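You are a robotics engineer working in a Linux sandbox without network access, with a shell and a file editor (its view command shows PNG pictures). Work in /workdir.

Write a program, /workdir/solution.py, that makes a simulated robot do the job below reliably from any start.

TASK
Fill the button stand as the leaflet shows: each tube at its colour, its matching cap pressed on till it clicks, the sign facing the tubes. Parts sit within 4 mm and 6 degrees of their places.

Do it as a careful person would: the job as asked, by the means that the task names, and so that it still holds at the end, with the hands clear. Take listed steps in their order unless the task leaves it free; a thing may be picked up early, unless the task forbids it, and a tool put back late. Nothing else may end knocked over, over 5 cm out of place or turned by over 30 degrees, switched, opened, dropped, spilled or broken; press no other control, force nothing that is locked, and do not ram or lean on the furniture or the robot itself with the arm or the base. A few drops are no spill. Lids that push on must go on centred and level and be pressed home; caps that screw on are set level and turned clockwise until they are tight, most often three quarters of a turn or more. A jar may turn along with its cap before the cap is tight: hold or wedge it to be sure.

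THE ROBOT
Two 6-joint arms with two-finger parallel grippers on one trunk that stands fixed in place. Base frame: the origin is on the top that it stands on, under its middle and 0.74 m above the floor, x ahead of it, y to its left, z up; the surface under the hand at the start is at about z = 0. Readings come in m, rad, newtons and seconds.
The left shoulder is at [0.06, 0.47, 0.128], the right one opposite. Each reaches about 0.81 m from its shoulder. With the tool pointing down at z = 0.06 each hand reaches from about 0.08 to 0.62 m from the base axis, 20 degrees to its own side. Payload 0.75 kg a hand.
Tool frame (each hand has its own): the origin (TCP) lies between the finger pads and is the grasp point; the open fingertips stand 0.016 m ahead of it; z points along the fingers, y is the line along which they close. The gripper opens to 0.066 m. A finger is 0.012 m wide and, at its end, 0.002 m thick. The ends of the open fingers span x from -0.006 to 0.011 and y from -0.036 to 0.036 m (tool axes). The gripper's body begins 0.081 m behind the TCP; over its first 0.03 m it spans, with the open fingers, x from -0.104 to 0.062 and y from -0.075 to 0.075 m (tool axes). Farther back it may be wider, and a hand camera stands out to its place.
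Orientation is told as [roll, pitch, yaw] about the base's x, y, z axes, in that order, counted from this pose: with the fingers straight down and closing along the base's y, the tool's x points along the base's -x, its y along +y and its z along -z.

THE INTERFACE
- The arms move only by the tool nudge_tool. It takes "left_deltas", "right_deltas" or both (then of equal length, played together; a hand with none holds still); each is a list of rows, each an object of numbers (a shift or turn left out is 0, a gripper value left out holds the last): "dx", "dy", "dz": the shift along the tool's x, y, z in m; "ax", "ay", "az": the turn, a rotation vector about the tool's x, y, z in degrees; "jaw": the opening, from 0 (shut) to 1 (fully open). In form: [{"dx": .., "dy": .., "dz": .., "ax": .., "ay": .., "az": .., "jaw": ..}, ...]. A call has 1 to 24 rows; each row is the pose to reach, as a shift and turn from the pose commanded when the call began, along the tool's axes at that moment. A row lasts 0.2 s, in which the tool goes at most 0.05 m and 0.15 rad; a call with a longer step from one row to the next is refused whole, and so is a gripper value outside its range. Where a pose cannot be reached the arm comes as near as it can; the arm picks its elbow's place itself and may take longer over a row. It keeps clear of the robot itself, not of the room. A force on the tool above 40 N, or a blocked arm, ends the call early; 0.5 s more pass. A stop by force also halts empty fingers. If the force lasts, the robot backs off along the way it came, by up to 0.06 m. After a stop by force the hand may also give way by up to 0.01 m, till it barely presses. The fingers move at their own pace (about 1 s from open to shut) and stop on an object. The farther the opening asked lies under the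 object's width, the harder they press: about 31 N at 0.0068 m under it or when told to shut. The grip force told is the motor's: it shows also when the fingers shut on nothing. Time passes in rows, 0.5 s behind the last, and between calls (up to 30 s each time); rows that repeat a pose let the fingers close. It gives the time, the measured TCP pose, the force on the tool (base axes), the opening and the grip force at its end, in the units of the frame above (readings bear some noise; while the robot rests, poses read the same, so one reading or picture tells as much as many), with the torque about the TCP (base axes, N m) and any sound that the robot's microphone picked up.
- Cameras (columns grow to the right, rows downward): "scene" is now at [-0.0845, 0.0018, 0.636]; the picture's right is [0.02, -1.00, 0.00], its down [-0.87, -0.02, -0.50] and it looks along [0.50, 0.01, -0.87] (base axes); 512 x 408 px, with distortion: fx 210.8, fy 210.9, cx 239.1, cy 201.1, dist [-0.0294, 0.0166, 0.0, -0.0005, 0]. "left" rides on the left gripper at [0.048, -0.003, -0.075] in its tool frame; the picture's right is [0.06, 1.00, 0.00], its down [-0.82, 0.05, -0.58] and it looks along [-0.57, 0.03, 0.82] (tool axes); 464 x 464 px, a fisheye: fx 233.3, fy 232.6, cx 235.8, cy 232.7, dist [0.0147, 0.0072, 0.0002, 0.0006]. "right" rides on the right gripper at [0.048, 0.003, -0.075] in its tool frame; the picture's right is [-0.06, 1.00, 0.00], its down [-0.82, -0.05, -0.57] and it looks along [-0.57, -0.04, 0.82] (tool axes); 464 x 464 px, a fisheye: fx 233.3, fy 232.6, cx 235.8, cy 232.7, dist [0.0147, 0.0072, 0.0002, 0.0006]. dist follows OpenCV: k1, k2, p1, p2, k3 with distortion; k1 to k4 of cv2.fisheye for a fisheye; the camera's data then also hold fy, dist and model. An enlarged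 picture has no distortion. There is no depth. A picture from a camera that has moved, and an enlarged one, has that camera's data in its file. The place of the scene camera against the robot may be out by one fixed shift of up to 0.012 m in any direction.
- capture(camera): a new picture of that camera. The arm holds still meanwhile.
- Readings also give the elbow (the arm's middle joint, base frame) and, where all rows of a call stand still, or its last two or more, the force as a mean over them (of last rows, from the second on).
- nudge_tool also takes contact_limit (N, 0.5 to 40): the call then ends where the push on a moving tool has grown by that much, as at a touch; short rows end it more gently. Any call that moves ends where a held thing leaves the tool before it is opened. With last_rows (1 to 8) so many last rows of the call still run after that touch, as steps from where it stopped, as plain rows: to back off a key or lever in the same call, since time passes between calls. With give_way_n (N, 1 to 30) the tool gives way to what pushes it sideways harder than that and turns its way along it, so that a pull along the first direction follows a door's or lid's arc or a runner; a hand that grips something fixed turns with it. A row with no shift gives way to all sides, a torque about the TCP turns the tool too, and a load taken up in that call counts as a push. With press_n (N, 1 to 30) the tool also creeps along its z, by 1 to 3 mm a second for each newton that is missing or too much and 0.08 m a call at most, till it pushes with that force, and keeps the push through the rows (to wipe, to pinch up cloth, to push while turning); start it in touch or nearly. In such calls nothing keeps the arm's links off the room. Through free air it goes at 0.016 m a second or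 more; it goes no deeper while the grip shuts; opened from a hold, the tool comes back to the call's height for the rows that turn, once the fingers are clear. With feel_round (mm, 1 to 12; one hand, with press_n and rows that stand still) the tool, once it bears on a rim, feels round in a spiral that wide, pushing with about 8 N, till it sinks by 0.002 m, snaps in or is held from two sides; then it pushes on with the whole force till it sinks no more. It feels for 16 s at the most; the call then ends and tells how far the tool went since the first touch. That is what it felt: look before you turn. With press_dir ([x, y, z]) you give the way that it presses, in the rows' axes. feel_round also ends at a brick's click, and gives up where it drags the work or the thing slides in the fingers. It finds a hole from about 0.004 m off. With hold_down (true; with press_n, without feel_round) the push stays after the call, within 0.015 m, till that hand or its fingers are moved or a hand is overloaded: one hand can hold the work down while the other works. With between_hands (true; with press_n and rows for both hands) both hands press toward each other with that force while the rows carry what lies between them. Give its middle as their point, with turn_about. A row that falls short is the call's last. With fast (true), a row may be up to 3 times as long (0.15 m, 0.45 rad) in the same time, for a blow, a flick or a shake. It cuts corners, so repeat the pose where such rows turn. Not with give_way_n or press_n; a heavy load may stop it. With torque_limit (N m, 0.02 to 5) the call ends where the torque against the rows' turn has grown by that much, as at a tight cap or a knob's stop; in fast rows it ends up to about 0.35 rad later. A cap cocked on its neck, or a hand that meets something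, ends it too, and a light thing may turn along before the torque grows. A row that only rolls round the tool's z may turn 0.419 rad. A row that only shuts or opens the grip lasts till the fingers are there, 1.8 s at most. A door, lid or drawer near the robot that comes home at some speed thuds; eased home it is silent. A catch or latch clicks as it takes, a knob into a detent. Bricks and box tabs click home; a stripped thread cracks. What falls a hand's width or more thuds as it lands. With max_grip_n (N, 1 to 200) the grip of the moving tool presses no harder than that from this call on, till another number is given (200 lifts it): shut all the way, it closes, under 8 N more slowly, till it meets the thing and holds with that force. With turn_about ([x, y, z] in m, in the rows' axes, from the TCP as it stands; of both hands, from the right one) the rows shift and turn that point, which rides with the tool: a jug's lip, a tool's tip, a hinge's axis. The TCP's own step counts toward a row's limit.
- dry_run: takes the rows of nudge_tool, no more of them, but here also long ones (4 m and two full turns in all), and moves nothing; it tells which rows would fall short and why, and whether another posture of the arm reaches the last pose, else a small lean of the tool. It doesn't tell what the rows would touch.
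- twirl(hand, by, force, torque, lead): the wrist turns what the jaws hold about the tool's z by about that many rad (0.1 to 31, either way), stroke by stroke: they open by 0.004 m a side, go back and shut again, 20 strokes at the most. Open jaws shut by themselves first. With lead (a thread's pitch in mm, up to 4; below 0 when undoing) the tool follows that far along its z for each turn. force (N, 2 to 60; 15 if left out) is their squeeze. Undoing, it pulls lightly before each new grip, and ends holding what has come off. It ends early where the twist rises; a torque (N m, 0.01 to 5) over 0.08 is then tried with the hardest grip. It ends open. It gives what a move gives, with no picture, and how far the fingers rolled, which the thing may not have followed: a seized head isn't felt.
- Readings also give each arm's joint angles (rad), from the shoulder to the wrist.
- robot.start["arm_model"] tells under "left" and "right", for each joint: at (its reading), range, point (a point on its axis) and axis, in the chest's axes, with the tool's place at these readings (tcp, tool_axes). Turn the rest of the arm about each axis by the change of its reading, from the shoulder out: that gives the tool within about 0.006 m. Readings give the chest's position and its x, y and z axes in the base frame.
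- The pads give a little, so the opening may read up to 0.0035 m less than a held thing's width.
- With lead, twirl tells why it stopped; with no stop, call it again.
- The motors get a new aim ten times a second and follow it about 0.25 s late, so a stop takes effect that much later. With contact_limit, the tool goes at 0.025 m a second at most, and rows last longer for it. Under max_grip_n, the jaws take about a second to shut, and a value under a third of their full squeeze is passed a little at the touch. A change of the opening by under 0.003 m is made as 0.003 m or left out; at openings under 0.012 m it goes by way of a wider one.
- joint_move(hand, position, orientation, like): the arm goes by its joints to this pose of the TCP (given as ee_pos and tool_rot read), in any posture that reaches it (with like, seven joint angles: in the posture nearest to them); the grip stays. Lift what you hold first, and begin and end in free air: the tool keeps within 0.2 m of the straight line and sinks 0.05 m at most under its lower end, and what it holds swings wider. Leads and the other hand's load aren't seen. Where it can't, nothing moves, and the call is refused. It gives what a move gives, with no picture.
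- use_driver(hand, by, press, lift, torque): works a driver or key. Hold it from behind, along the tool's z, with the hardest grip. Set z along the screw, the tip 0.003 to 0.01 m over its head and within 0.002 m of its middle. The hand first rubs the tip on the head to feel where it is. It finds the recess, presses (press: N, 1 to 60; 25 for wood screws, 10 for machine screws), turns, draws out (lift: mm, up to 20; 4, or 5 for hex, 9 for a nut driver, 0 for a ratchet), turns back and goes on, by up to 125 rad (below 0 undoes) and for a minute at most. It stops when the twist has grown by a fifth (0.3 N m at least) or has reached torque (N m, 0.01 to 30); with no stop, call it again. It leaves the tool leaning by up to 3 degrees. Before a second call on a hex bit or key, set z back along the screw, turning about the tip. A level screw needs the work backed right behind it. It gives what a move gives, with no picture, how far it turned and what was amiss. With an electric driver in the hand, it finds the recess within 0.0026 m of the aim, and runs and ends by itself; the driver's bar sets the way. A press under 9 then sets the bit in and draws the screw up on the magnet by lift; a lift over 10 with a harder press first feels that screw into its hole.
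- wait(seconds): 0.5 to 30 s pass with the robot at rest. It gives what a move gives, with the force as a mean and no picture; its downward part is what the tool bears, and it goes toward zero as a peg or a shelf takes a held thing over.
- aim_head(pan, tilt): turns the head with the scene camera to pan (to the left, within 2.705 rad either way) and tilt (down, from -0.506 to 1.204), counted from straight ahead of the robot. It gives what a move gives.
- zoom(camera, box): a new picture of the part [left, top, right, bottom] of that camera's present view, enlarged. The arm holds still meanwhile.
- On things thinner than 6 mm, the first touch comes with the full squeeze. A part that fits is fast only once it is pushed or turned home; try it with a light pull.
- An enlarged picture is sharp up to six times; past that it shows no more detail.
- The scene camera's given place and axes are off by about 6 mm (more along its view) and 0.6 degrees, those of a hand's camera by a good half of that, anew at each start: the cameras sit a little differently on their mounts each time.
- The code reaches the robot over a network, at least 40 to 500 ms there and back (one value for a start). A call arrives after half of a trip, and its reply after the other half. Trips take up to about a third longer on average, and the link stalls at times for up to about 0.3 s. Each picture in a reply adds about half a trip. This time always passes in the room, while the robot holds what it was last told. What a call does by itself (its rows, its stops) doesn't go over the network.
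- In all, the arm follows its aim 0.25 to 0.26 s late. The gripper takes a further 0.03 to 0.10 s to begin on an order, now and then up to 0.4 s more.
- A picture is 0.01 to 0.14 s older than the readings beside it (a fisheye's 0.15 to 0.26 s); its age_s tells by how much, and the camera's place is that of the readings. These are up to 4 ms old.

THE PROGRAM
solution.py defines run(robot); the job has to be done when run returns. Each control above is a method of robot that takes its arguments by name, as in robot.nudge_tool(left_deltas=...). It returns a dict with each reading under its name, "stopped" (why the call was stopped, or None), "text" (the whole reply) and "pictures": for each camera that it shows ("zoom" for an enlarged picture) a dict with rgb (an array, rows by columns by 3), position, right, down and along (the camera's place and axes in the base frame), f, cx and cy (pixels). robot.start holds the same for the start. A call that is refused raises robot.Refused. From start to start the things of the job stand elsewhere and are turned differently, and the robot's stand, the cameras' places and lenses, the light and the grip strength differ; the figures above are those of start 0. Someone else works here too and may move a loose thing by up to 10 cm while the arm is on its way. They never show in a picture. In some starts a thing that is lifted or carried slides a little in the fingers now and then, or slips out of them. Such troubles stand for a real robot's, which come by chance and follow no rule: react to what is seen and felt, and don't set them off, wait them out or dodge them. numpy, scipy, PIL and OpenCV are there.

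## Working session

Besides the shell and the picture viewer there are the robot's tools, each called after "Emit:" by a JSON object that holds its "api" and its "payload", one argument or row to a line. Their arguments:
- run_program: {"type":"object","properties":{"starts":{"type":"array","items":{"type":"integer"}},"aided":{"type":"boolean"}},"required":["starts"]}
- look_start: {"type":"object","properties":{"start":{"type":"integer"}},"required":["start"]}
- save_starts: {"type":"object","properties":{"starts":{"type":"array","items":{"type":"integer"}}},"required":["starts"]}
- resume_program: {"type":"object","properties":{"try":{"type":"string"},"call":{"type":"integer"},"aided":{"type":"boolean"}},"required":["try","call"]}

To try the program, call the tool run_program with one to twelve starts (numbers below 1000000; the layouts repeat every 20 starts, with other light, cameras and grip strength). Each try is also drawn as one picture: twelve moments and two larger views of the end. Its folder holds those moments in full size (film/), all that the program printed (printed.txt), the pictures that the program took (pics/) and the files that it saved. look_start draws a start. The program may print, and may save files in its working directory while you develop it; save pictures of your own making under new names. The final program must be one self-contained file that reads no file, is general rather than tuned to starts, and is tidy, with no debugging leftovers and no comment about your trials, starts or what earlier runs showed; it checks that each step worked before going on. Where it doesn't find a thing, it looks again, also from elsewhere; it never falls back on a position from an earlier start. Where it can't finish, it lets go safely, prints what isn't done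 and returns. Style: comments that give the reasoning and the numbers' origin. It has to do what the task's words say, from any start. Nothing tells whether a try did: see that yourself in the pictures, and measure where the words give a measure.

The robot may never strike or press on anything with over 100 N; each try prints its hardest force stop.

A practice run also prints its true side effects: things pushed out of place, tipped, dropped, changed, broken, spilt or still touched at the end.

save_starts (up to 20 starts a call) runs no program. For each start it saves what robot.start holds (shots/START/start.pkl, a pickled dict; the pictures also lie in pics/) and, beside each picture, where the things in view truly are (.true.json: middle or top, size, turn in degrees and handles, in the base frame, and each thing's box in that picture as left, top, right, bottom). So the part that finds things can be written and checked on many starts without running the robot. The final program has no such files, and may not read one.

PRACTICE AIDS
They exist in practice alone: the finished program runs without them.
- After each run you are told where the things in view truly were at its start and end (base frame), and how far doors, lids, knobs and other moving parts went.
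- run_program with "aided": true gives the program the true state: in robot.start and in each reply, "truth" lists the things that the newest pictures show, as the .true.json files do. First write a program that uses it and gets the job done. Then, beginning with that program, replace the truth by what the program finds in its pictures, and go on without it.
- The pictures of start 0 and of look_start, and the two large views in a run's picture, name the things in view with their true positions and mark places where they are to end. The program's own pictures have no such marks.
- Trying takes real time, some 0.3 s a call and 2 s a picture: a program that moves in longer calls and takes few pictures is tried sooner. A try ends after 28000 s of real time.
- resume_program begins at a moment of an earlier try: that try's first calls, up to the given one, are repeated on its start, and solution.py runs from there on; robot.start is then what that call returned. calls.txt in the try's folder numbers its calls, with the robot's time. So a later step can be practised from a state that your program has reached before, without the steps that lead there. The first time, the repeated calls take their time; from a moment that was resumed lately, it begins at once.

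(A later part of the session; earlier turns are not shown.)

```bash
cd /workdir && cat src/p1_base.py src/p2_fit.py
```

```text
import cv2
import numpy as np
from scipy.ndimage import map_coordinates
from scipy.spatial.transform import Rotation

# ---------------------------------------------------------------- poses (4 x 4 matrices, singly or in stacks)

X, Y, Z = np.eye(3)
inv = np.linalg.inv


def length(v):
    return np.linalg.norm(v, axis=-1)


def unit(v):
    return v / np.maximum(length(v), 1e-12)[..., None]


def wrap(angle):
    return (angle + np.pi) % (2 * np.pi) - np.pi


def around(n):
    return np.arange(n) * 2 * np.pi / n


def radial(angles):
    return np.stack([np.cos(angles), np.sin(angles), np.zeros_like(angles)], -1)


def bearing(v):
    return np.arctan2(v[..., 1], v[..., 0])


def turn(axis, angle):
    return Rotation.from_rotvec(np.multiply.outer(angle, axis)).as_matrix()


def pose(position=(0, 0, 0), axes=np.eye(3)):
    T = np.zeros(np.broadcast_shapes(np.shape(position)[:-1], np.shape(axes)[:-2]) + (4, 4))
    T[..., :3, :3], T[..., :3, 3], T[..., 3, 3] = axes, position, 1
    return T


def twist(v):
    """The pose given by a shift v[:3] and a rotation vector v[3:]."""
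    v = np.asarray(v, float)
    return pose(v[..., :3], Rotation.from_rotvec(v[..., 3:]).as_matrix())


def untwist(T):
    return np.r_[T[:3, 3], Rotation.from_matrix(T[:3, :3]).as_rotvec()]


def raised(T, height):
    return pose(height * Z) @ T


def apply(T, points):
    points = np.asarray(points, float)
    shift = T[..., :3, 3] if points.ndim == 1 else T[..., None, :3, 3]
    return points @ np.swapaxes(T[..., :3, :3], -1, -2) + shift


def lean(T):
    """The angle between the pose's z axis and straight up."""
    return np.arccos(np.clip(T[2, 2], -1, 1))


# ---------------------------------------------------------------- pictures

COLOURS = ("red", "yellow", "green", "blue")
LABELS = RED, YELLOW, GREEN, BLUE, WOOD, SHADE, HOLLOW, BLACK, BOARD, GREY = range(10)
# The first five labels' colours, as multiples of the grey table's.
TINT = np.array([[1.23, 0.44, 0.41], [1.46, 1.27, 0.38], [0.44, 0.93, 0.53], [0.40, 0.66, 1.16], [1.22, 0.95, 0.64]])
LUMA = np.ones(3)


def classify(rgb):
    """Labels each pixel. Hues: red 2, wood 32, yellow 48, green 132, the sign's board 155, blue 220 degrees.

    The bounds on brightness are low, since the hand shades what it is near.
    """
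    h, s, v = np.moveaxis(cv2.cvtColor(rgb, cv2.COLOR_RGB2HSV), -1, 0)
    labels = np.full(h.shape, GREY, np.uint8)
    labels[v < 0.36] = BLACK
    woody = (h > 16) & (h <= 42) & (s > 0.24)
    labels[woody & (v > 0.16)] = HOLLOW
    labels[woody & (v > 0.45)] = SHADE
    labels[woody & (v > 0.72)] = WOOD
    labels[(h > 125) & (h < 190) & (s > 0.22) & (v > 0.1) & (v <= 0.5)] = BOARD
    labels[((h < 13) | (h > 345)) & (s > 0.42) & (v > 0.25)] = RED
    labels[(h > 42) & (h < 68) & (s > 0.48) & (v > 0.4)] = YELLOW
    labels[(h > 105) & (((h < 148) & (s > 0.32) & (v > 0.5)) | ((h < 141) & (s > 0.45) & (v > 0.22)))] = GREEN
    labels[(h > 205) & (h < 238) & (s > 0.42) & (v > 0.28)] = BLUE
    return labels


class Picture:
    """A camera's picture with its lens model; T is the camera's pose in the base frame.

    The colours are divided by the table's (white), which takes out the camera's brightness and cast.
    """

    def __init__(self, data, white=None):
        axes = np.array([data["right"], data["down"], data["along"]], float).T
        self.T = pose(data["position"], Rotation.from_matrix(axes).as_matrix())
        self.f = np.array([data["f"], data.get("fy", data["f"])])
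        self.c = np.array([data["cx"], data["cy"]])
        self.fisheye = data.get("model") == "fisheye"
        self.k = np.array(data.get("dist", np.zeros(5)), float)
        raw = np.asarray(data["rgb"], np.float32)
        self.size = np.array(raw.shape[1::-1])
        self.white = self.table_colour(raw) if white is None else white
        self.rgb = cv2.GaussianBlur(raw / self.white.astype(np.float32), (0, 0), 0.7)
        self.labels, self.pale = classify(self.rgb), self.rgb.min(-1)
        # Most of any picture is plain, so the median colour change over two pixels is the camera's grain.
        change = np.sqrt(sum(np.sum(cv2.Sobel(self.rgb, -1, *d, scale=0.25) ** 2, -1) for d in ((1, 0), (0, 1))))
        self.grain = float(np.median(change))
        self.busy = cv2.GaussianBlur(np.clip((change - 1.5 * self.grain) / 0.015, 0, 1), (0, 0), 1.5)

    @staticmethod
    def table_colour(raw):
        px = raw[::3, ::3].reshape(-1, 3)
        top = px.max(1)
        grey = px[(top > 60) & (top - px.min(1) < 0.22 * top)]
        return np.median(grey, axis=0) if len(grey) > 200 else np.full(3, 140.0)

    def pixels(self, q):
        """Where points given in the camera's own frame show in the picture (OpenCV's two lens models)."""
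        k = self.k
        if self.fisheye:
            r = np.maximum(np.hypot(q[..., 0], q[..., 1]), 1e-9)
            t = np.arctan2(r, q[..., 2])
            t2 = t * t
            bent = t * (1 + t2 * (k[0] + t2 * (k[1] + t2 * (k[2] + t2 * k[3]))))
            return q[..., :2] * (bent / r)[..., None] * self.f + self.c
        depth = np.maximum(q[..., 2], 1e-4)
        x, y = q[..., 0] / depth, q[..., 1] / depth
        r2 = x * x + y * y
        gain = 1 + r2 * (k[0] + r2 * (k[1] + r2 * k[4]))
        return np.stack([x * gain + 2 * k[2] * x * y + k[3] * (r2 + 2 * x * x),
                         y * gain + 2 * k[3] * x * y + k[2] * (r2 + 2 * y * y)], -1) * self.f + self.c

    def project(self, points):
        return self.pixels(apply(inv(self.T), points))

    def rays(self, uv):
        """Unit rays through pixels, in the base frame (the lens model, inverted by iteration)."""
        uv = np.asarray(uv, float)
        p = (uv - self.c) / self.f
        for _ in range(8):
            if self.fisheye:
                t = np.maximum(length(p), 1e-9)[..., None]
                ray = np.concatenate([p / t * np.sin(t), np.cos(t)], -1)
            else:
                ray = unit(np.concatenate([p, np.ones_like(p[..., :1])], -1))
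            p = p + (uv - self.pixels(ray)) / self.f
        return ray @ self.T[:3, :3].T

    def on_plane(self, uv, z):
        d = self.rays(uv)
        return self.T[:3, 3] + d * ((z - self.T[2, 3]) / np.minimum(d[..., 2:], -1e-3))

    def shows(self, uv, margin=0):
        return np.all((uv >= margin) & (uv <= self.size - 1 - margin), axis=-1)

    def sample(self, uv):
        at = [uv[..., 1], uv[..., 0]]
        return np.stack([map_coordinates(self.rgb[..., c], at, order=1, mode="nearest") for c in range(3)], -1)

    def look_up(self, table, uv, outside):
        u, v = np.moveaxis(np.clip(np.rint(uv), 0, self.size - 1).astype(int), -1, 0)
        return np.where(self.shows(uv), table[v, u], outside)

    def label_at(self, uv):
        """The label of each pixel; outside the picture BLACK, the arms' colour, which says nothing."""
        return self.look_up(self.labels, uv, BLACK)

    def score(self, T, points, gains):
        """Sums the gains of the labels under the points, given in the frame(s) T of the camera's frame."""
        table = np.zeros(len(LABELS))
        table[list(gains)] = list(gains.values())
        return table[self.label_at(self.pixels(apply(T, np.reshape(points, (-1, 3)))))].sum(-1)

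    def paler(self, T, inside, outside, floor=0):
        """Counts the points inside that are clearly paler than their partners outside, and than the floor."""
        a, b = (self.look_up(self.pale, self.pixels(apply(T, points)), np.nan) for points in (inside, outside))
        return np.nansum(np.clip((a - np.maximum(b, floor)) / 0.12, 0, 1), -1)

    def whiter(self, T, inside, outside):
        return self.paler(T, inside, outside, 0.95)

# ---------------------------------------------------------------- laying models of things over pictures

def label_set(*labels):
    return np.isin(LABELS, labels)


ANY = label_set(*LABELS)
OUTLINE = np.zeros(3)  # in place of a colour step: the outermost edge, whichever way its step goes


class Edges:
    """Points on a thing's visible edges, in its own frame.

    Each has the edge's direction, the way out of the face that it bounds, and its looks: the colour step
    expected across it (inside minus outside) and the labels allowed on its two sides.
    """

    def __init__(self):
        self.parts = []

    def add(self, points, along, outward, step, inside=ANY, outside=ANY):
        self.parts.append([np.broadcast_to(a, (len(points), np.shape(a)[-1]))
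                           for a in (points, along, outward, unit(step), inside, outside)])

    def line(self, a, b, outward, spacing, *looks):
        a, b = np.array(a, float), np.array(b, float)
        n = max(2, int(length(b - a) / spacing))
        self.add(a + (b - a) * ((np.arange(n) + 1.0) / (n + 1))[:, None], unit(b - a), outward, *looks)

    def rectangle(self, centre, a, b, spacing, *looks):
        """The rectangle that reaches from the centre by the vectors a and b, either way."""
        for out, along in ((a, b), (-a, b), (b, a), (-b, a)):
            self.line(centre + out - along, centre + out + along, unit(out), spacing, *looks)

    def arc(self, centre, radius, outward, *looks):
        self.add(centre + radius * outward, np.cross(Z, outward), outward, *looks)

    def cylinder(self, eye, radius, bottom, top, *looks):
        """The outline of a cylinder about z: its near side shows its foot, its far side its top."""
        out = radial(around(48))
        near = out @ eye > radius
        self.arc(bottom * Z, radius, out[near], *looks)
        self.arc(top * Z, radius, out[~near], *looks)
        if near.any() and top - bottom > 0.01:
            for side in radial(bearing(eye) + np.array([-1, 1]) * np.arccos(radius / length(eye[:2]))):
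                self.line(radius * side + bottom * Z, radius * side + top * Z, side, 0.003, *looks)

    def arrays(self):
        return [np.concatenate(column) for column in zip(*self.parts)]


def match_edges(pic, T, edges, reach):
    """Seeks each edge point up to reach pixels across its edge; T is the model's pose in the camera's frame.

    Gives the points that were found, their pixels, the directions across, and how many were in view.
    """
    points, along, outward, step, inside, outside = edges.arrays()
    uv, ahead, out = (pic.pixels(apply(T, points + 1e-4 * d)) for d in (0, along, outward))
    tangent = unit(ahead - uv)
    normal = tangent[:, ::-1] * [1, -1]
    normal *= np.sign(np.sum((out - uv) * normal, 1))[:, None]
    offsets = np.arange(-reach - 1.5, reach + 1.6, 0.5)
    grid = uv[:, None] + offsets[:, None] * normal[:, None]
    signed = step.any(1)[:, None]
    stride = tangent * np.where(signed, 0.7, 1.4)  # faint outlines are averaged over a longer stretch
    profile = np.mean([pic.sample(grid + k * stride[:, None]) for k in range(-2, 3)], 0)
    change, offsets, grid = profile[:, :-4] - profile[:, 4:], offsets[2:-2], grid[:, 2:-2]
    drop = np.where(signed, np.einsum("nkc,nc->nk", change, step), length(change))
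    rows = np.arange(len(uv))
    floor = np.where(signed, 0.035, max(0.016, 1.5 * pic.grain))
    fit = (inside[rows[:, None], pic.label_at(grid - 2.5 * normal[:, None])]
           & outside[rows[:, None], pic.label_at(grid + 2.5 * normal[:, None])] & (drop > floor))
    fit[:, 1:-1] &= (drop[:, 1:-1] >= drop[:, :-2]) & (drop[:, 1:-1] > drop[:, 2:])
    fit[:, [0, -1]] = False
    merit = fit * np.where(signed, drop * np.exp(-0.5 * (offsets / reach) ** 2),
                           np.minimum(drop, 2.2 * floor) * (2 + offsets / reach))
    best = np.clip(merit.argmax(1), 1, len(offsets) - 2)
    a, b, c = (drop[rows, best + k] for k in (-1, 0, 1))
    shift = offsets[best] + 0.25 * (a - c) / np.minimum(a - 2 * b + c, -1e-6)  # the top of a parabola
    seen = pic.shows(uv, 4) & (apply(T, points)[:, 2] > 0.01)
    found = seen & fit.any(1)
    return points[found], (uv + shift[:, None] * normal)[found], normal[found], seen.sum()


class Fit:
    """Finds unknowns x (before the pictures: zero, with covariance cov) that lay models' edges on the pictures'.

    Each view is (picture, edges_of, place): place(x) is the model's pose in the camera's frame, and edges_of(eye)
    gives the edges that show from the eye's position in the model's frame. False matches get little weight.
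    """

    def __init__(self, views, cov, start, reaches=(6, 4, 2.5, 2)):
        prior, x = inv(cov), np.array(start, float)
        for reach in reaches:
            self.matches = [match_edges(pic, place(x), edges_of(inv(place(x))[:3, 3]), reach)
                            for pic, edges_of, place in views]

            def misses(x):
                return np.concatenate([np.sum((pic.pixels(apply(place(x), points)) - uv) * normal, 1)
                                       for (pic, _, place), (points, uv, normal, _) in zip(views, self.matches)])

            for scale in (0.6, 0.4, 0.3):
                r = misses(x)
                J = np.stack([(misses(x + 1e-6 * e) - r) / 1e-6 for e in np.eye(len(x))], 1)
                weight = 1 / (1 + (r / (scale * reach)) ** 2) ** 2
                information = J.T @ (J * weight[:, None]) + prior
                x = x - np.linalg.solve(information, J.T @ (weight * r) + prior @ x)
        self.x, self.cov = x, inv(information)
        self.hits = int(np.sum(np.abs(misses(x)) < 1))
        self.share = self.hits / max(1, sum(match[3] for match in self.matches))


def search(merit, cov, rounds=7, n=300):
    """Coarse alignment: draws unknowns by their covariance, then again and again round the best of them."""
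    rng = np.random.default_rng(0)
    prior, mean, spread = inv(cov), np.zeros(len(cov)), 2 * cov
    for k in range(rounds):
        x = rng.multivariate_normal(mean, spread, 4 * n if k == 0 else n)
        x[0] = mean
        best = x[np.argsort(0.5 * np.einsum("ni,ij,nj->n", x, prior, x) - merit(x))[:n // 10]]
        mean, spread = best[:8].mean(0), 1.2 * np.cov(best.T)
    return best[0]


def doubts(mm, degrees):
    """The covariance of a twist whose shifts and turns are each uncertain by that much."""
    return np.diag(np.maximum(np.r_[np.multiply(mm, 0.001), np.radians(degrees)], 1e-5) ** 2)
```

```bash
cd /workdir && cat src/p3_things.py src/p5_plan.py src/p6_table.py
```

```text
# ---------------------------------------------------------------- the things (all sizes measured in the pictures)

DOWN = np.diag([-1.0, 1.0, -1.0])
PAD = 0.004 * X  # the middle of a fingertip lies this far off the TCP


def attitude(heading, tilt):
    """Tool axes with the fingers down, leaning out by tilt toward heading, and closing across that heading."""
    return turn(Z, heading) @ turn(Y, -tilt) @ DOWN


def pinch(point, heading, tilt, depth):
    """A thing's pose in the tool frame when its point lies between the pads, that far behind the fingertips."""
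    return inv(pose(point, attitude(heading, tilt)) @ pose((depth - 0.016) * Z - PAD))


def box_skin(low, high, spacing):
    axes = [np.linspace(a, b, int(np.ceil((b - a) / spacing)) + 1) for a, b in zip(low, high)]
    points = np.stack(np.meshgrid(*axes), -1).reshape(-1, 3)
    return points[np.any(np.isclose(points, low) | np.isclose(points, high), axis=1)]


class Solid:
    """A box, or a cylinder about z, that stands on the origin of T and reaches by half along x and y."""

    def __init__(self, T, half, height, is_round=False):
        self.T, self.is_round = T @ pose(height / 2 * Z), is_round
        self.half = np.r_[half, height / 2]

    def distance(self, points):
        q = np.abs(apply(inv(self.T), points))
        if self.is_round:
            q[..., 0], q[..., 1] = np.hypot(q[..., 0], q[..., 1]), 0
        q -= self.half
        return length(np.maximum(q, 0)) + np.minimum(q.max(-1), 0)


class Thing:
    """T is its pose in the base frame. merit(pic, T) tells roughly how well a picture shows it at the poses T
    of the camera's frame, and edges(eye) what an exact fit goes by."""

    T = None
    pivot = np.zeros(3)
    least_hits = 40

    def align(self, pictures, T, cov, pivot=None):
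        """The pose near T, uncertain by cov about the pivot, at which the pictures show it; None if they don't."""
        P = pose(self.pivot if pivot is None else pivot)
        views = [(pic, self.edges, lambda x, before=inv(pic.T) @ T @ P: before @ twist(x) @ inv(P)) for pic in pictures]
        fit = Fit(views, cov, search(lambda x: sum(self.merit(pic, place(x)) for pic, _, place in views), cov))
        if fit.hits < self.least_hits or not all(self.shows(pic, place(fit.x)) for pic, _, place in views):
            return None
        return T @ P @ twist(fit.x) @ inv(P)

    def shows(self, pic, T):
        return True


class Stand(Thing):
    """Its frame lies in the middle of its top, x along the row of holes, y toward the slot."""

    name, least_hits = "stand", 70
    HALF, HEIGHT = np.array([0.125, 0.055]), 0.040
    HOLES, HOLE_RADIUS, HOLE_DEPTH = np.array([[x, -0.012, 0] for x in (-0.087, -0.029, 0.029, 0.087)]), 0.018, 0.026
    MARKS, MARK_HALF = HOLES * X - 0.043 * Y, (0.017 * X, 0.007 * Y)
    SLOT, SLOT_HALF = 0.0388 * Y, (0.0708 * X, 0.0032 * Y)
    SURROUND = box_skin([-0.14, -0.07, 0], [0.14, 0.07, 0], 1)
    colours = None  # of the marks, along x

    def solids(self):
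        return [Solid(raised(self.T, -self.HEIGHT), self.HALF, self.HEIGHT)]

    def edges(self, eye):
        edges, wood = Edges(), label_set(WOOD)
        for hole, mark, colour in zip(self.HOLES, self.MARKS, self.colours):
            edges.arc(hole, self.HOLE_RADIUS, radial(around(32)), -LUMA, label_set(HOLLOW, SHADE, WOOD), wood)
            edges.rectangle(mark, *self.MARK_HALF, 0.003, TINT[colour] - TINT[WOOD], label_set(colour), wood)
        edges.rectangle(self.SLOT, *self.SLOT_HALF, 0.004, -LUMA, label_set(HOLLOW, SHADE, BLACK), wood)
        a, b = self.HALF[0] * X, self.HALF[1] * Y
        for out, along in ((a, b), (-a, b), (b, a), (-b, a)):
            if (eye - out) @ unit(out) < -0.005:  # only the far edges stand against the table
                edges.line(out - along, out + along, unit(out), 0.005, X - Z, wood, label_set(GREY))
        return edges

    def merit(self, pic, T):
        cross = np.array([[0, 0, 0], X, -X, Y, -Y])
        wood = [[x, y, 0] for x in np.linspace(-0.116, 0.116, 9) for y in (0.018, 0.05)]
        wood += [[x, y, 0] for x in np.linspace(-0.116, 0.116, 5) for y in (-0.012, -0.046)]
        beyond = [[x, y, 0] for x in np.linspace(-0.11, 0.11, 5) for y in (-0.066, 0.066)]
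        beyond += [[x, y, 0] for x in (-0.137, 0.137) for y in (-0.04, 0, 0.04)]
        merit = pic.score(T, wood, {WOOD: 1, SHADE: 0.2, GREY: -1.5}) + pic.score(T, beyond, {WOOD: -0.7})
        merit += pic.score(T, self.HOLES[:, None] + 0.011 * cross, {HOLLOW: 1, SHADE: 1, WOOD: -0.3, GREY: -0.5})
        merit += pic.score(T, self.SLOT + np.linspace(-0.06, 0.06, 5)[:, None] * X, {HOLLOW: 0.5, SHADE: 0.5, GREY: -0.5})
        for k, mark in enumerate(self.MARKS):
            gains = dict.fromkeys(range(4) if self.colours is None else [self.colours[k]], 2)
            merit += pic.score(T, mark + cross * [0.012, 0.004, 0], {**gains, GREY: -0.5})
        return merit


class Leaflet(Thing):
    """Only an obstacle: a white board that leans back. Its frame lies in the middle of its foot, y to the back."""

    name, least_merit = "leaflet", 18
    HALF, SLANT = 0.21, pose(axes=turn(X, np.radians(-28)))

    def solids(self):
        return [Solid(self.T @ self.SLANT @ pose(0.03 * Y), (self.HALF, 0.03), 0.30),
                Solid(self.T @ pose(0.13 * Y), (self.HALF, 0.065), 0.12)]

    def merit(self, pic, T):
        def border(by):
            return ([[x, 0, -by] for x in np.linspace(-0.2, 0.2, 24)]
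                    + [[side * (self.HALF + by), 0, z] for side in (-1, 1) for z in np.linspace(0.01, 0.28, 14)])

        return sum(pic.whiter(T @ self.SLANT, border(-by), border(2 * by)) for by in (0.005, 0.012)) / 2


class Part(Thing):
    """A thing to be put in. WIDTH lies between the fingers, which open by GAPE more to take it. The hand looks
    at it from RISE above the grip. It goes SEAT deep into its place, which is first seen from ENTRY above."""

    done = False

    @property
    def least_opening(self):
        return min(0.7 * self.WIDTH, self.WIDTH - 0.0035)


class RoundPart(Part):
    """A tube or a cap. Its frame lies in the middle of its underside, and a coloured button shows on top."""

    BUTTON, GAPE, TURN_DOUBT = 0.0125, 0.022, 0
    turns = pose(axes=turn(Z, around(24)))

    def __init__(self, colour):
        self.colour, self.name = colour, f"{COLOURS[colour]} {type(self).__name__.lower()}"
        self.pivot = self.TOP * Z

    def solids(self):
        return [Solid(self.T, (self.RADIUS, self.RADIUS), self.HEIGHT, True)]

    def skin(self):
        return np.concatenate([self.RADIUS * radial(around(10)) + z * Z for z in np.arange(0, self.HEIGHT, 0.018)])

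    def grips(self):
        """Poses in the tool frame, and their costs: a tilted hand reaches farther, but sees the top less well."""
        tilts = np.radians([4, 11, 18, 24, 29])
        return np.array([pinch(self.GRIP * Z, 0, tilt, self.DEPTH) for tilt in tilts]), 6 * (tilts - 0.15) ** 2

    def ring(self, pic, T, radius, gains):
        return pic.score(T, self.TOP * Z + radius * radial(around(12)), gains)

    def button_merit(self, pic, T):
        return sum(self.ring(pic, T, radius, {self.colour: gain})
                   for radius, gain in ((0.006, 0.5), (0.0105, 0.5), (0.015, -0.4), (0.02, -0.2)))

    def white_ring(self, pic, T):
        out = radial(around(12))
        return pic.whiter(T, 0.016 * out + (self.TOP - 0.003) * Z, 0.026 * out + (self.TOP - 0.003) * Z)

    def shows(self, pic, T):
        """In the hand's shadow a green button is as dark as the sign's board."""
        return self.ring(pic, T, 0.008, {self.colour: 1, BOARD: self.colour == GREEN}) >= 4


class Tube(RoundPart):
    RADIUS, BORE, HEIGHT, TOP = 0.016, 0.015, 0.090, 0.0855
    WIDTH, GRIP, DEPTH, RISE, SEAT, ENTRY = 0.032, 0.070, 0.014, 0.052, Stand.HOLE_DEPTH, 0.108
    least_merit = 8

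    def edges(self, eye):
        edges, out, colour = Edges(), radial(around(48)), label_set(self.colour)
        edges.cylinder(eye, self.RADIUS, 0, self.HEIGHT, OUTLINE, ~label_set(HOLLOW, BLACK))
        # The rim is paler than what shows through the mouth, most of all in the channel that the colour lacks.
        edges.arc(self.HEIGHT * Z, self.BORE, out, -np.eye(3)[TINT[self.colour].argmin()])
        # The top button may lie a millimetre off the axis, so only a few points of its far edge count.
        far = out[::3][out[::3] @ unit(eye * [1, 1, 0]) < -0.2]
        edges.arc(self.TOP * Z, self.BUTTON, far, TINT[self.colour] - 1, colour, ~colour)
        return edges

    def merit(self, pic, T):
        """The stack of buttons makes the clear tube busy with edges, against plain table or wood."""
        edges = Edges()
        edges.cylinder(inv(T[0])[:3, 3], self.RADIUS, 0, self.HEIGHT, OUTLINE)
        points, _, outward = edges.arrays()[:3]
        merit = self.button_merit(pic, T)
        for offset, gain in ((-0.004, 0.1), (-0.0005, 0.2), (0.0015, -0.2), (0.004, -0.1)):
            merit += gain * pic.look_up(pic.busy, pic.pixels(apply(T, points + offset * outward)), 0.3).sum(-1)
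        return merit

    def far_merit(self, pic, T):
        """From afar a tube is a button without a white ring, with a dull stack under it."""
        return (self.button_merit(pic, T) - 0.5 * self.white_ring(pic, T)
                + pic.score(T, np.linspace(0.03, 0.06, 4)[:, None] * Z, {WOOD: -0.5}))


class Cap(RoundPart):
    RADIUS, BODY, HEIGHT, TOP = 0.019, 0.016, 0.0194, 0.0194
    WIDTH, GRIP, DEPTH, RISE, SEAT, ENTRY = 0.038, 0.0105, 0.007, 0.04, 0.014, 0.065
    least_hits, least_merit, clicked = 25, 13, False

    def edges(self, eye):
        edges, colour = Edges(), label_set(self.colour)
        edges.cylinder(eye, self.BUTTON, self.BODY, self.TOP, TINT[self.colour] - 1.3, colour, ~colour)
        edges.cylinder(eye, self.RADIUS, 0, self.BODY, OUTLINE)
        return edges

    def merit(self, pic, T):
        return self.button_merit(pic, T)

    def far_merit(self, pic, T):
        return self.button_merit(pic, T) + 0.5 * self.white_ring(pic, T)


class Sign(Part):
    """A dark green board with wooden edges. Its frame lies in the middle of its lower edge; the print faces -y."""

    name, least_merit = "sign", 20
    HALF, HEIGHT, IN_HOLDER = 0.070, 0.160, 0.005
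    WIDTH, GRIP, GAPE, RISE, SEAT, ENTRY, TURN_DOUBT = 0.004, 0.142, 0.03, 0.045, 0.026, 0.05, 2
    SURROUND = box_skin([-0.085, -0.015, -0.02], [0.085, 0.015, 0.175], 1)
    turns, pivot = pose()[None], 0.1 * Z

    def solids(self):
        return [Solid(self.T, (self.HALF, self.WIDTH / 2), self.HEIGHT)]

    def skin(self):
        return box_skin([-self.HALF, -0.002, 0], [self.HALF, 0.002, self.HEIGHT], 0.018)

    def grips(self):
        """Poses in the tool frame, and their costs. The hand takes the top edge, best near the middle, where the
        board's weight doesn't twist it in the pads. It may lean along the board to reach farther."""
        grips, costs = [], []
        for heading in (0, np.pi):
            for tilt in np.radians(np.arange(-10, 71, 10)):
                for x in np.linspace(-0.056, 0.056, 9):
                    held = pinch(x * radial(heading) + self.GRIP * Z, heading, tilt, 0.009)
                    gap = Solid(held, (self.HALF, 0.08), self.HEIGHT).distance(BODY).min()
                    if gap > 0.012:
                        grips.append(held)
                        costs.append(300 * x**2 + 0.3 * tilt**2 + strain(gap, 0.025))
        return np.array(grips), np.array(costs)

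    def far_merit(self, pic, T):
        """Its face's colour along its lower half and up its sides, clear of the lettering, and not round it."""
        xs, zs = np.linspace(-0.064, 0.064, 7), np.linspace(0.034, 0.153, 7)
        board = [[x, 0, z] for x in xs for z in zs if z < 0.08 or z > 0.15 or abs(x) > 0.06]
        beyond = [[x, 0, z] for x in (-0.077, 0.077) for z in zs] + [[x, 0, z] for x in xs for z in (0.168, -0.008)]
        front, back = (pic.score(T, board, gains) - pic.score(T, beyond, gains)
                       for gains in ({BOARD: 1}, {SHADE: 1, HOLLOW: 1, WOOD: 0.6}))
        return np.where(inv(T)[..., 1, 3] < 0, front, back)

    def edges(self, eye):
        """The outline of its wooden sides that are toward the eye, and of its green face if that is."""
        edges, wood, middle = Edges(), label_set(WOOD, SHADE, HOLLOW), self.HEIGHT / 2 * Z
        a, b, thick = self.HALF * X, self.HEIGHT / 2 * Z, self.WIDTH / 2 * Y
        facing = np.sign(eye[1]) if abs(eye[1]) > 0.012 else 0
        if facing < 0:
            edges.rectangle(middle - thick, a, b, 0.004, -LUMA, label_set(BOARD), ~label_set(BOARD, BLACK))
        for out, along in ((a, b), (-a, b), (b, a), (-b, a)):
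            ends, shown = middle + out + np.array([-along, along]), (eye - middle - out) @ out > 0
            step = TINT[WOOD] - 0.75 if out is b and shown else 0.6 * TINT[WOOD] - 1  # the top is well lit, the rest dim
            if not shown:
                if facing > 0:
                    edges.line(*(ends + thick), unit(out), 0.004, step, wood)
                continue
            for side in {-1, 1} - {facing}:
                edges.line(*(ends + side * thick), side * Y, 0.003, step, wood)
            for end, way in zip(ends, (-along, along)):
                if (eye - end) @ way < 0:
                    edges.line(end - thick, end + thick, unit(way), 0.0008, OUTLINE, wood)
                elif out is b:
                    edges.line(end - thick, end + thick, unit(way), 0.0008, LUMA, wood, wood)
        return edges

    def merit(self, pic, T):
        """Seen edge on, it is a wooden strip, whose top is better lit than its end."""
        near = np.sign(inv(T[0])[0, 3]) * X
        corner, wood = self.HALF * near + self.HEIGHT * Z, {WOOD: 1, SHADE: 1, HOLLOW: 1}
        steps = np.linspace(0.002, 0.138, 18)[:, None]
        strip = np.concatenate([corner - steps * near, corner - 1.14 * steps * Z])
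        merit = pic.score(T, strip, wood) - 0.25 * sum(pic.score(T, strip + y * Y, wood) for y in (-0.008, -0.004, 0.004, 0.008))
        steps = np.array([[0.001], [0.002], [0.004], [0.007], [0.011]])
        return merit + pic.paler(T, corner - steps * near, corner - steps * Z) + self.far_merit(pic, T)

# ---------------------------------------------------------------- choosing grips and ways

TABLE = Solid(pose(-0.1 * Z), (2, 2), 0.1)
MAST = [Solid(pose(), (0.055, 0.055), 0.04, True), Solid(pose(-0.01 * X), (0.04, 0.04), 0.7, True)]
# The gripper's body as the robot's data give it, its camera, and the wrist behind it.
BODY = np.concatenate([box_skin([-0.104, -0.075, -0.111], [0.062, 0.075, -0.081], 0.03),
                       box_skin([0.035, -0.02, -0.09], [0.064, 0.02, -0.062], 0.02),
                       box_skin([-0.06, -0.05, -0.23], [0.045, 0.05, -0.14], 0.05)])


def finger_skin(opening):
    """Points on the fingers: wedges that grow by 0.54 mm in thickness and 0.34 mm in width per mm from the tip."""
    return np.array([[PAD[0] + x * (0.006 + 0.17 * back), side * (opening / 2 + y * min(0.002 + 0.54 * back, 0.042)),
                      0.016 - back]
                     for back in (0, 0.01, 0.02, 0.032, 0.045, 0.06, 0.078)
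                     for x in (-1, 0, 1) for y in (0, 1) for side in (-1, 1)])


def hand_skin(opening):
    return np.concatenate([finger_skin(opening), BODY])


def hand_solids(T):
    """The fingers, the gripper's body and the wrist of a hand at the tool pose T."""
    return [Solid(T @ pose([x, 0, z]), half, height) for x, z, half, height in (
        (0.004, -0.02, (0.012, 0.035), 0.036), (0.004, -0.081, (0.019, 0.06), 0.061), (0.05, -0.09, (0.015, 0.02), 0.028),
        (-0.021, -0.111, (0.083, 0.075), 0.03), (-0.008, -0.26, (0.053, 0.05), 0.15))]


def clearance(T, skin, solids):
    """The least distance from the points of the skin, in each of the frames T, to the solids (0.1 m at most)."""
    points, least = apply(T, skin), np.full(len(T), 0.1)
    size = length(skin).max()
    for solid in solids:
        near = solid.distance(T[:, :3, 3]) < size + 0.05
        if near.any():
            least[near] = np.minimum(least[near], solid.distance(points[near]).min(-1))
    return least


def strain(margin, ample):
    """A cost that is zero for an ample margin, one for none, and infinite below that."""
    return np.where(margin < 0, np.inf, np.maximum(0, 1 - margin / ample) ** 2)


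def stance_costs(arm, tools, rise, opening, solids, give):
    """How ill the arm can stand at each of the tool poses, and rise straight up from there by that much."""
    costs = strain(np.minimum(arm.slack(tools), arm.slack(raised(tools, rise))) + give, 0.05)
    able = np.isfinite(costs)
    if able.any():
        skin, T = hand_skin(opening), tools[able]
        gap = np.min([clearance(raised(T, h), skin, solids) for h in (0, rise / 2, rise)], 0)
        roll = backward(arm.shoulder, T)[:, [3, 5]]
        costs[able] += 2 * strain(gap - 0.003 + give, 0.015) + 0.03 * np.sum(roll**2, 1)
    return costs


def best_stances(arm, thing, T, grips, rise, opening, solids, give=0):
    """For each grip, the cost and the tool pose of the best turn in which the arm has the thing at T."""
    tools = T @ thing.turns @ inv(grips)[:, None]
    costs = stance_costs(arm, tools.reshape(-1, 4, 4), rise, opening, solids, give).reshape(tools.shape[:2])
    return costs.min(1), tools[np.arange(len(grips)), costs.argmin(1)]


def chart(arm, T):
    """A tool pose as the wrist's bearing, distance and height from the shoulder, and the tool's heading and tilt.

    Straight lines in these terms stay within reach, and keep a held thing upright.
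    """
    w, heading = wrist_of(T) - arm.shoulder, bearing(T[:3, 1]) - np.pi / 2
    return np.array([bearing(w), length(w[:2]), w[2], wrap(heading - bearing(w)),
                     np.arctan2(T[:3, 2] @ radial(heading), -T[2, 2])])


def unchart(arm, c):
    R = attitude(c[:, 0] + c[:, 3], c[:, 4])
    return pose(arm.shoulder + c[:, 1:2] * radial(c[:, 0]) + c[:, 2:3] * Z + HAND * R[..., 2], R)


def find_way(arm, goal, skin, solids, margin=0.025):
    """Tool poses that lead to the goal: the shortest of many ways over two corners that keeps the margin.

    Toward its ends, which may lie closer to things than that, the margin tapers off.
    """
    ends, scale = np.array([chart(arm, arm.tool), chart(arm, goal)]), np.array([0.45, 1, 1, 0.1, 0.2])
    rng = np.random.default_rng(0)
    n = 400
    detours = rng.uniform([-0.35, -0.2, 0, -1.2, -0.3], [0.35, 0.08, 0.22, 1.2, 0.1], (n, 2, 5))
    detours *= rng.random((n, 2, 5)) < [0.35, 0.55, 0.9, 0.15, 0.1]
    detours[:n // 8, :, [0, 3, 4]] = detours[0] = 0
    corners = np.concatenate([np.tile(ends[:1], (n, 1, 1)), ends + detours, np.tile(ends[1:], (n, 1, 1))], 1)
    legs = length(np.diff(corners, axis=1) * scale) + 1e-6
    end_tools = unchart(arm, ends)
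    end_gaps, end_slack = clearance(end_tools, skin, solids) - 0.003, min(0, arm.slack(end_tools).min() - 0.001)
    best, best_spare = None, -0.012
    for k in np.argsort(legs.sum(1)):
        marks = np.r_[0, np.cumsum(legs[k])]
        s = np.linspace(0, marks[-1], int(marks[-1] / 0.015) + 2)
        tools = unchart(arm, np.stack([np.interp(s, marks, c) for c in corners[k].T], 1))
        if arm.slack(tools).min() < end_slack:
            continue
        need = np.minimum(margin, np.minimum(end_gaps[0] + 0.15 * s, end_gaps[1] + 0.15 * s[::-1]))
        spare = (clearance(tools, skin, solids) - need).min()
        if spare > best_spare:
            best, best_spare = [*tools[1:-1], goal], spare
        if spare >= 0:
            break
    if best is None:
        raise Setback(f"the {arm.name} arm has no free way")
    return best


# ---------------------------------------------------------------- what lies where

WORK_LOW, WORK_HIGH = np.array([-0.05, -0.55]), np.array([0.72, 0.55])  # the part of the table that is searched


def refine(pic, merit, T, cov):
    """The best pose near T by that merit, and its merit."""
    def merits(x):
        return merit(pic, inv(pic.T) @ T @ twist(x))

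    x = search(merits, cov, 5, 150)
    return merits(x[None])[0], T @ twist(x)


def best_match(pic, merit, mask, seen_at, frames, cov, allowed=None):
    """Tries a thing in each of the frames at the pixels of the mask, taken to lie seen_at over the table."""
    uv = np.argwhere(mask)[:, ::-1]
    places = pic.on_plane(np.random.default_rng(0).permutation(uv)[:3000], seen_at) * [1, 1, 0]
    places = places[np.all((places[:, :2] > WORK_LOW) & (places[:, :2] < WORK_HIGH), 1)]
    if allowed is not None:
        places = places[allowed(places)]
    if not len(places):
        return -np.inf, None
    T = (pose(places[:300])[:, None] @ frames).reshape(-1, 4, 4)
    return best_of(refine(pic, merit, T[k], cov) for k in np.argsort(-merit(pic, inv(pic.T) @ T))[:4])


def best_of(finds):
    return max(finds, key=lambda find: find[0])


def upright(T, height):
    return pose([*T[:2, 3], height], turn(Z, bearing(T[:3, 0])))


def turns_at(height, angles):
    return pose(height * Z, turn(Z, angles))


class Table:
    """The things of the job and the obstacles, as the pictures last showed them."""

    def __init__(self, link):
        self.link, self.stand, self.leaflet, self.sign = link, Stand(), Leaflet(), Sign()
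        self.tubes, self.caps = [Tube(c) for c in range(4)], [Cap(c) for c in range(4)]
        self.parts = [*self.tubes, *self.caps, self.sign]  # in the leaflet's order
        self.holder, self.correction, self.whole = [], None, None

    def solids(self, *without):
        things = [thing for thing in (self.stand, self.leaflet, *self.parts) if thing not in without]
        return MAST + self.holder + [solid for thing in things if thing.T is not None for solid in thing.solids()]

    def place(self, part):
        """The pose in which the part is to end."""
        stand = self.stand
        if part is self.sign:
            return stand.T @ pose(stand.SLOT - part.SEAT * Z)
        foot = stand.HOLES[stand.colours.index(part.colour)] - stand.HOLE_DEPTH * Z
        return stand.T @ pose(foot + (Tube.HEIGHT - Cap.SEAT) * Z if isinstance(part, Cap) else foot)

    def is_near_place(self, part):
        return length((part.T - self.place(part))[:3, 3]) < 0.012

    def survey(self, in_hand):
        """Finds everything with the scene camera. A part that doesn't show is left without a pose."""
        self.whole = whole = self.link.capture("scene")
        self.find_stand(whole)
        foot = (whole.pale[:-3] > 1.1) & (whole.pale[:-3] > whole.pale[3:] + 0.12)
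        merit, T = best_match(whole, self.leaflet.merit, foot, 0, turns_at(0, np.radians(np.arange(-130, -45, 3))),
                              doubts([25, 6, 0], [0, 0, 2]), lambda places: np.abs(places[:, 1]) < 0.4)
        if merit > self.leaflet.least_merit:
            self.leaflet.T = T
        pictures = [self.link.zoom("scene", whole, box_skin([0.05, y, 0], [0.58, y + 0.5, 0.05], 1))
                    for y in (-0.04, -0.46)]
        for part in self.parts:
            if part in in_hand:
                part.T = None
            elif not part.done:
                self.spot(part, pictures)
        sign = self.sign
        if sign.T is not None and not sign.done:
            self.orient_sign(self.link.zoom("scene", whole, apply(sign.T, sign.SURROUND)))

    def find_stand(self, whole):
        """The stand lies level and its size is known, so the first sight of it also corrects the camera's pose."""
        stand, first = self.stand, self.correction is None
        if not first:
            whole.T = self.correction @ whole.T
        cov = doubts([6, 6, 0], [0, 0, 3])
        finds = [best_match(whole, stand.merit, whole.labels == WOOD, stand.HEIGHT, turns_at(stand.HEIGHT, around(48)), cov)]
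        _, T = best_of(finds if first else finds + [refine(whole, stand.merit, stand.T, cov)])
        if T is None:
            raise Setback("the stand doesn't show")
        close = self.link.zoom("scene", whole, apply(T, stand.SURROUND))
        if first:
            _, T = refine(close, stand.merit, T, doubts([3, 3, 8], [0, 0, 1.5]))
            marks = close.label_at(close.project(apply(T, stand.MARKS))).tolist()
            if sorted(marks) != [RED, YELLOW, GREEN, BLUE]:
                raise Setback("the stand's colour marks don't show")
            stand.colours = marks
        seen = stand.align([close], T, doubts([5, 5, 8], [0.6, 0.6, 2]) if first else doubts([4, 4, 0.5], [0, 0, 2]))
        if seen is None:
            raise Setback("the stand doesn't show")
        T = upright(seen, stand.HEIGHT)
        if first:
            self.correction = T @ inv(seen)
            whole.T = self.correction @ whole.T
        else:
            for part in self.parts:
                if part.done:
                    part.T = T @ inv(stand.T) @ part.T
        stand.T = T

    def on_stand(self, places):
        return np.all(np.abs(apply(inv(self.stand.T), places)[..., :2]) < self.stand.HALF + 0.005, -1)

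    def under_leaflet(self, places):
        if self.leaflet.T is None:
            return np.zeros(len(places), bool)
        x, y, _ = apply(inv(self.leaflet.T), places).T
        return (np.abs(x) < self.leaflet.HALF + 0.03) & (y > -0.01)

    def spot(self, part, pictures):
        """Seeks a part in the pictures: in its place, on the table or on the stand."""
        if part is self.sign:
            merit, T = best_of(best_match(pic, part.far_merit, np.isin(pic.labels, face), 0.095, turns_at(part.IN_HOLDER, around(36)),
                                          doubts([10, 10, 0], [0, 0, 6]), lambda places: ~self.under_leaflet(places))
                               for pic in pictures for face in ([BOARD], [SHADE, HOLLOW]))
        else:
            cov = doubts([3, 3, 0], [0, 0, 0])
            merit, T = best_of(refine(pic, part.far_merit, self.place(part), cov) for pic in pictures)
            if merit < part.least_merit or length((T - self.place(part))[:2, 3]) > 0.008:
                levels = ((0, lambda places: ~self.on_stand(places) & ~self.under_leaflet(places)),
                          (self.stand.HEIGHT, self.on_stand))
                merit, T = best_of(best_match(pic, part.far_merit, pic.labels == part.colour, level + part.TOP, pose(level * Z)[None],
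                                              cov, allowed) for pic in pictures for level, allowed in levels)
        part.T = T if merit >= part.least_merit else None

    def orient_sign(self, pic):
        sign = self.sign
        seen = sign.align([pic], sign.T, doubts([6, 10, 3], [1, 0.5, 4]))
        if seen is not None:
            sign.T = upright(seen, sign.IN_HOLDER)
        self.holder = [Solid(upright(sign.T, 0), (0.08, 0.03), 0.03)]
```

```bash
cd /workdir/dev && ls && cat ed.py rec.py signonly.py lg.py m12.py m10.py dr.py; ls ../runs/010_start2; cat ../runs/010_start2/printed.txt
```

```text
cal.pkl
common.py
dr.py
e1.py
e2.py
e3.py
e4.py
ed.py
explib.py
geo.py
kin.py
lg.py
m1.py
m10.py
m11.py
m12.py
m2.py
m3.py
m4.py
m5.py
m6.py
m7.py
m8.py
m9.py
mont.py
rec.py
signonly.py
t1.py
t2.py
t3.py
t4.py
t5.py
t6.py
t7.py
v1.py
v2.py
v3.py
v4.py
v5.py
import glob
def sub(a,b,n=1):
    fs=[f for f in sorted(glob.glob('/workdir/src/p*.py')) if a in open(f).read()]
    assert fs,('missing',a)
    tot=sum(open(f).read().count(a) for f in fs)
    assert n==0 or tot==n,(tot,a)
    for f in fs:
        s=open(f).read(); open(f,'w').write(s.replace(a,b))
def between(a,b,new):
    fs=[f for f in sorted(glob.glob('/workdir/src/p*.py')) if a in open(f).read()]
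    assert len(fs)==1,(fs,a)
    s=open(fs[0]).read(); assert s.count(a)==1,a
    i=s.index(a); j=s.index(b,i+len(a)) if b else len(s)
    open(fs[0],'w').write(s[:i]+new+s[j:])


# ======== development recorder (not part of the final program)
import pickle as _pk, traceback as _tb, sys as _sys
_LOG=[]; _NOTES=[]
def _where():
    return '>'.join(f.name for f in _tb.extract_stack() if f.name in vars(Job) and f.name not in('run','work_on') or f.name in('settle','lower','jaws'))
_call0=Link.call
def _call(self,name,**kw):
    r=_call0(self,name,**kw)
    e=dict(n=len(_LOG)+1,name=name,where=_where(),kw={k:(v if 'deltas' not in k else (len(v),v[-1])) for k,v in kw.items()},stopped=r['stopped'],text=r['text'],truth=r.get('truth'),
           state={k:v for k,v in self.state.items() if k.startswith(('left_','right_','clock'))},notes=[])
    j=_JOB[0]
    if hasattr(j,'table'):
        e['arms']={a.name:dict(tool=a.tool,mount=a.mount.copy(),held=a.held,load=a.load and a.load.name) for a in j.arms}; e['stand']=j.table.stand.T
    _LOG.append(e)
    return r
Link.call=_call
def note(*a):
    if _LOG: _LOG[-1]['notes'].append(a)
_fit0=Fit.__init__
def _fit(self,views,cov,start,*a):
    _fit0(self,views,cov,start,*a)
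    for pic,ed,place in views:
        _LOG[pic.n-1]['notes'].append(('fit',dict(thing=getattr(getattr(ed,'__self__',None),'name','fingers'),x=self.x,start=start,hits=self.hits,share=self.share,C=place(self.x),C0=place(0*self.x),T=pic.T@place(self.x),white=pic.white,cov=cov,cam=pic.T)))
_pic0=Picture.__init__
def _pic(self,*a):
    _pic0(self,*a); self.n=len(_LOG)
Picture.__init__=_pic
Fit.__init__=_fit
_print=print
def print(*a):
    note('print',' '.join(map(str,a))); _print('[%d]'%len(_LOG),*a)
_JOB=[None]
_init0=Job.__init__
def _init(self,robot):
    _JOB[0]=self; _init0(self,robot)
Job.__init__=_init
_run0=run
def run(robot):
    try: _run0(robot)
    finally: _pk.dump(_LOG,open('log.pkl','wb'))
_run1=Job.run
def _only(self):
    self.table.parts=self.table.parts
    for p in self.table.parts[:8]: p.skip=True
    w=Job.work_on
    def work(self,part):
        if getattr(part,'skip',0): raise StopIteration
        w(self,part)
    self.link.call("aim_head", pan=0, tilt=1.0)
    part=self.table.sign
    for _ in range(2):
        try: self.work_on(part)
        except Setback as why: print(f"{part.name}: {why}")
        if part.done: break
    for arm in self.arms: self.park(arm)
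Job.run=_only
from common import *
exec(source('1','2','3','4','5','6'))
def rundir(a): return sorted(glob.glob(f'/workdir/runs/{a}*'))[-1] if '_' in a else sorted(glob.glob(f'/workdir/runs/*_start{a}'))[-1]
def getlog(d):
    log=pickle.load(open(d+'/log.pkl','rb')); fs=iter(picfiles(d))
    for l in log:
        if l['name'] in('capture','zoom'): l['file']=next(fs,None)
    return log
def tname(n): return 'buttons sign' if n=='sign' else 'button stand' if n=='stand' else n.replace(' ',' button ')
def f(v,k=1,p=1): return '['+' '.join(f'%.{p}f'%(x*k) for x in np.ravel(v))+']'
def line(l,track=None):
    kw=l['kw']; h=next((k[:-7] for k in kw if k.endswith('_deltas')),kw.get('camera'))
    o=f"{l['n']} {l['where'][-30:]} {l['name'][:4]} {str(h)[0]}"
    if l['name']=='nudge_tool':
        a=l['arms'][h]; s=l['state']
        o+=f" n{kw[h+'_deltas'][0]} p{f(a['tool'][:3,3],1e3)} F{f(s[h+'_contact_force'])} o{s[h+'_opening']*1e3:.1f}"+''.join(f' {k[:7]}={v}' for k,v in kw.items() if 'deltas' not in k and k!='press_dir')
        if l['stopped']: o+=' STOP '+l['stopped'][:18]+'..'+l['stopped'].split(':',1)[-1][:25]
        o+=''.join(' '+x for x in l['text'].split('\n') if x.startswith('heard'))
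    for n in l['notes']:
        if n[0]=='fit': d=n[1]; o+=f" | {d['thing']} {f(d['x'][:3],1e3)}{f(d['x'][3:],57.3)} {d['hits']}/{d['share']:.2f}"
        else: o+=' || '+str(n[1])
    for t in l['truth'] or []:
        if track and t['name'] in map(tname,track): o+=f" <{t['name'][:3]+t['name'][-3:]} {f(t['centre'],1e3,0)} t{t['tilt']}>"
    return o
if __name__=='__main__':
    log=getlog(rundir(sys.argv[1]))
    for r in sys.argv[2].split(','):
        a,b=map(int,r.split('-'))
        for l in log[a-1:b]: print(line(l,sys.argv[3:]))
import sys; run,a,b=sys.argv[1:4]; sys.argv=['x']
from lg import *
log=getlog(rundir(run)); H=None
for l in log[int(a)-1:int(b)]:
    if l['name']!='nudge_tool': continue
    h=next(k[:-7] for k in l['kw'] if k.endswith('_deltas')); A=l['arms'][h]; St=l['stand']
    if H is None: H=A['held']
    M=inv(St)@A['tool']@H; side=1 if wrist_of(inv(H))[0]>0 else -1
    t=[t for t in l['truth'] if t['name']=='buttons sign']
    print(l['n'],l['where'][-14:],'tcp',f((inv(St)@A['tool'])[:3,3],1e3),'corner',f(apply(M,side*.07*X),1e3),'rot',f(untwist(M)[3:],57.3),'F',f(l['state'][h+'_contact_force']@St[:3,:3]),'STOP' if l['stopped'] else '',t and (f(t[0]['centre'],1e3,0),t[0]['tilt']))
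import sys; runs=sys.argv[1:]; sys.argv=['x']
from dr import *
for run in runs:
    log=getlog(rundir(run)); tr={}; E=[]
    for l in log:
        tr.update({t['name']:t for t in l['truth'] or []})
        S=pose(tr['button stand']['centre'][:2]+[.04],turn(Z,np.radians(tr['button stand']['yaw']))); t=tr['buttons sign']
        for n in l['notes']:
            if n[0]=='fit' and n[1]['thing']=='sign' and 'put_sign' in l['where'] and l['kw']['camera']!='scene':
                M=inv(l['stand'])@n[1]['T']; c=apply(M,.08*Z); ct=apply(inv(S),t['centre']); E.append(c-ct)
                if len(E)<4 or 'hover' not in l['where']: print(l['n'],'est centre',f(c,1e3),'rot',f(untwist(M)[3:],57.3),'true',f(ct,1e3),t['tilt'],t['yaw']-tr['button stand']['yaw'],n[1]['hits'])
    print(run,'bias',f(np.mean(E,0),1e3),f(np.std(E,0),1e3),'stand',f(untwist(inv(S)@log[-1]['stand'])*np.repeat([1e3,57.3],3)))
    for l in log[-7:]:
        for t in l['truth']:
            if t['name']=='buttons sign': print(l['n'],l['where'][-20:],f(apply(inv(S),t['centre']),1e3),t['tilt'],end='; ')
    print()
from lg import *
def thing_of(n):
    if n=='sign': return Sign()
    if n=='stand': s=Stand(); s.colours=[0,1,2,3]; return s
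    if n=='fingers': return None
    c,k=n.split(); return {'tube':Tube,'cap':Cap}[k](COLOURS.index(c))
def picture(l,log):
    w=None
    if l['name']=='zoom':
        p=[k for k in log[:l['n']] if k['name']=='capture' and k['kw']['camera']==l['kw']['camera']][-1]; w=Picture(load(p['file'])).white
    return Picture(load(l['file']),w)
def overlay(pic,items,sc=2):
    im=cv2.resize(rgb8(pic),None,fx=sc,fy=sc,interpolation=cv2.INTER_CUBIC)
    for th,C in items:
        e=(th.edges if th else finger_edges)(inv(C)[:3,3])
        for p in pic.pixels(apply(C,e.arrays()[0])): cv2.circle(im,tuple(np.rint(np.clip((p+.5)*sc-.5,-9,5000)).astype(int)),1,(255,0,255),-1)
        for p in match_edges(pic,C,e,2)[1]: cv2.circle(im,tuple(np.rint((p+.5)*sc-.5).astype(int)),1,(0,255,0),-1)
    return im
def draw(l,log,sc=2,plain=False):
    im=overlay(picture(l,log),[] if plain else [(thing_of(n[1]['thing']),n[1]['C']) for n in l['notes'] if n[0]=='fit'],sc)
    cv2.putText(im,str(l['n']),(im.shape[1]//2-20,20),0,.7,(0,255,255),2); return im
def tile(ims,cols):
    h=max(i.shape[0] for i in ims); w=max(i.shape[1] for i in ims)
    W=np.zeros((h*((len(ims)+cols-1)//cols),w*cols,3),np.uint8)
    for k,i in enumerate(ims): W[h*(k//cols):h*(k//cols)+i.shape[0],w*(k%cols):w*(k%cols)+i.shape[1]]=i
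    return W
if __name__=='__main__':
    # dr.py run n,n,n [scale] [crop] [plain]
    log=getlog(rundir(sys.argv[1])); sc=float(sys.argv[3]) if len(sys.argv)>3 else 1; cr=int(sys.argv[4]) if len(sys.argv)>4 else 0
    ims=[draw(log[int(n)-1],log,sc,len(sys.argv)>5) for n in sys.argv[2].split(',')]
    if cr: ims=[i[:int(370*sc),int(cr*sc):-int(cr*sc)] for i in ims]
    cv2.imwrite('/workdir/view/a.png',tile(ims,min(len(ims),max(1,1900//ims[0].shape[1]))))
calls.txt
film
film.png
log.pkl
pics
printed.txt
solution.py
[57] corners 0.0354 0.0353 [ 0.3 -2.5 35.4 -0.6  0.   0.2]
[79] corners -0.0075 0.0048 [ 6.1 -0.9 -1.3  0.  -5.  -0.3]
[85] corners -0.0147 0.0041 [ 4.  -1.  -5.3  0.2 -7.7 -0.3]
[91] corners -0.0124 0.0097 [11.9 -1.8 -1.3  0.3 -9.1 -0.5]
[97] corners -0.0129 0.0035 [ 3.9  0.8 -4.7  0.4 -6.7 -0.1]
[103] corners -0.0148 0.0006 [ 4.4 -0.9 -7.1  0.1 -6.3 -0.1]
[109] corners -0.0122 0.0057 [ 5.9 -1.6 -3.3  0.1 -7.3 -0.1]
[115] corners -0.0173 0.0009 [ 5.7 -0.7 -8.2  0.2 -7.5 -0.1]
[118] sign: it doesn't go into its slot
[133] corners 0.0213 0.0298 [ 4.   5.5 25.5  1.  -3.5  0.2]
[151] corners -0.0070 0.0053 [ 4.9 -0.1 -0.9 -0.1 -5.  -0.3]
[157] corners -0.0138 -0.0017 [-1.6 -0.3 -7.8  0.2 -4.9 -0.1]
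[163] corners -0.0102 0.0048 [ 5.7 -1.9 -2.7 -0.1 -6.1  0.1]
[169] corners -0.0140 -0.0031 [-1.7  1.  -8.6  0.2 -4.5  0. ]
[175] corners -0.0109 0.0015 [ 0.5  0.5 -4.7  0.4 -5.1 -0.1]
[181] corners -0.0100 0.0004 [-1.5  0.3 -4.8  0.1 -4.3  0. ]
[187] corners -0.0135 -0.0016 [-1.7  0.  -7.6  0.3 -4.9  0.2]
[190] sign: it doesn't go into its slot
```

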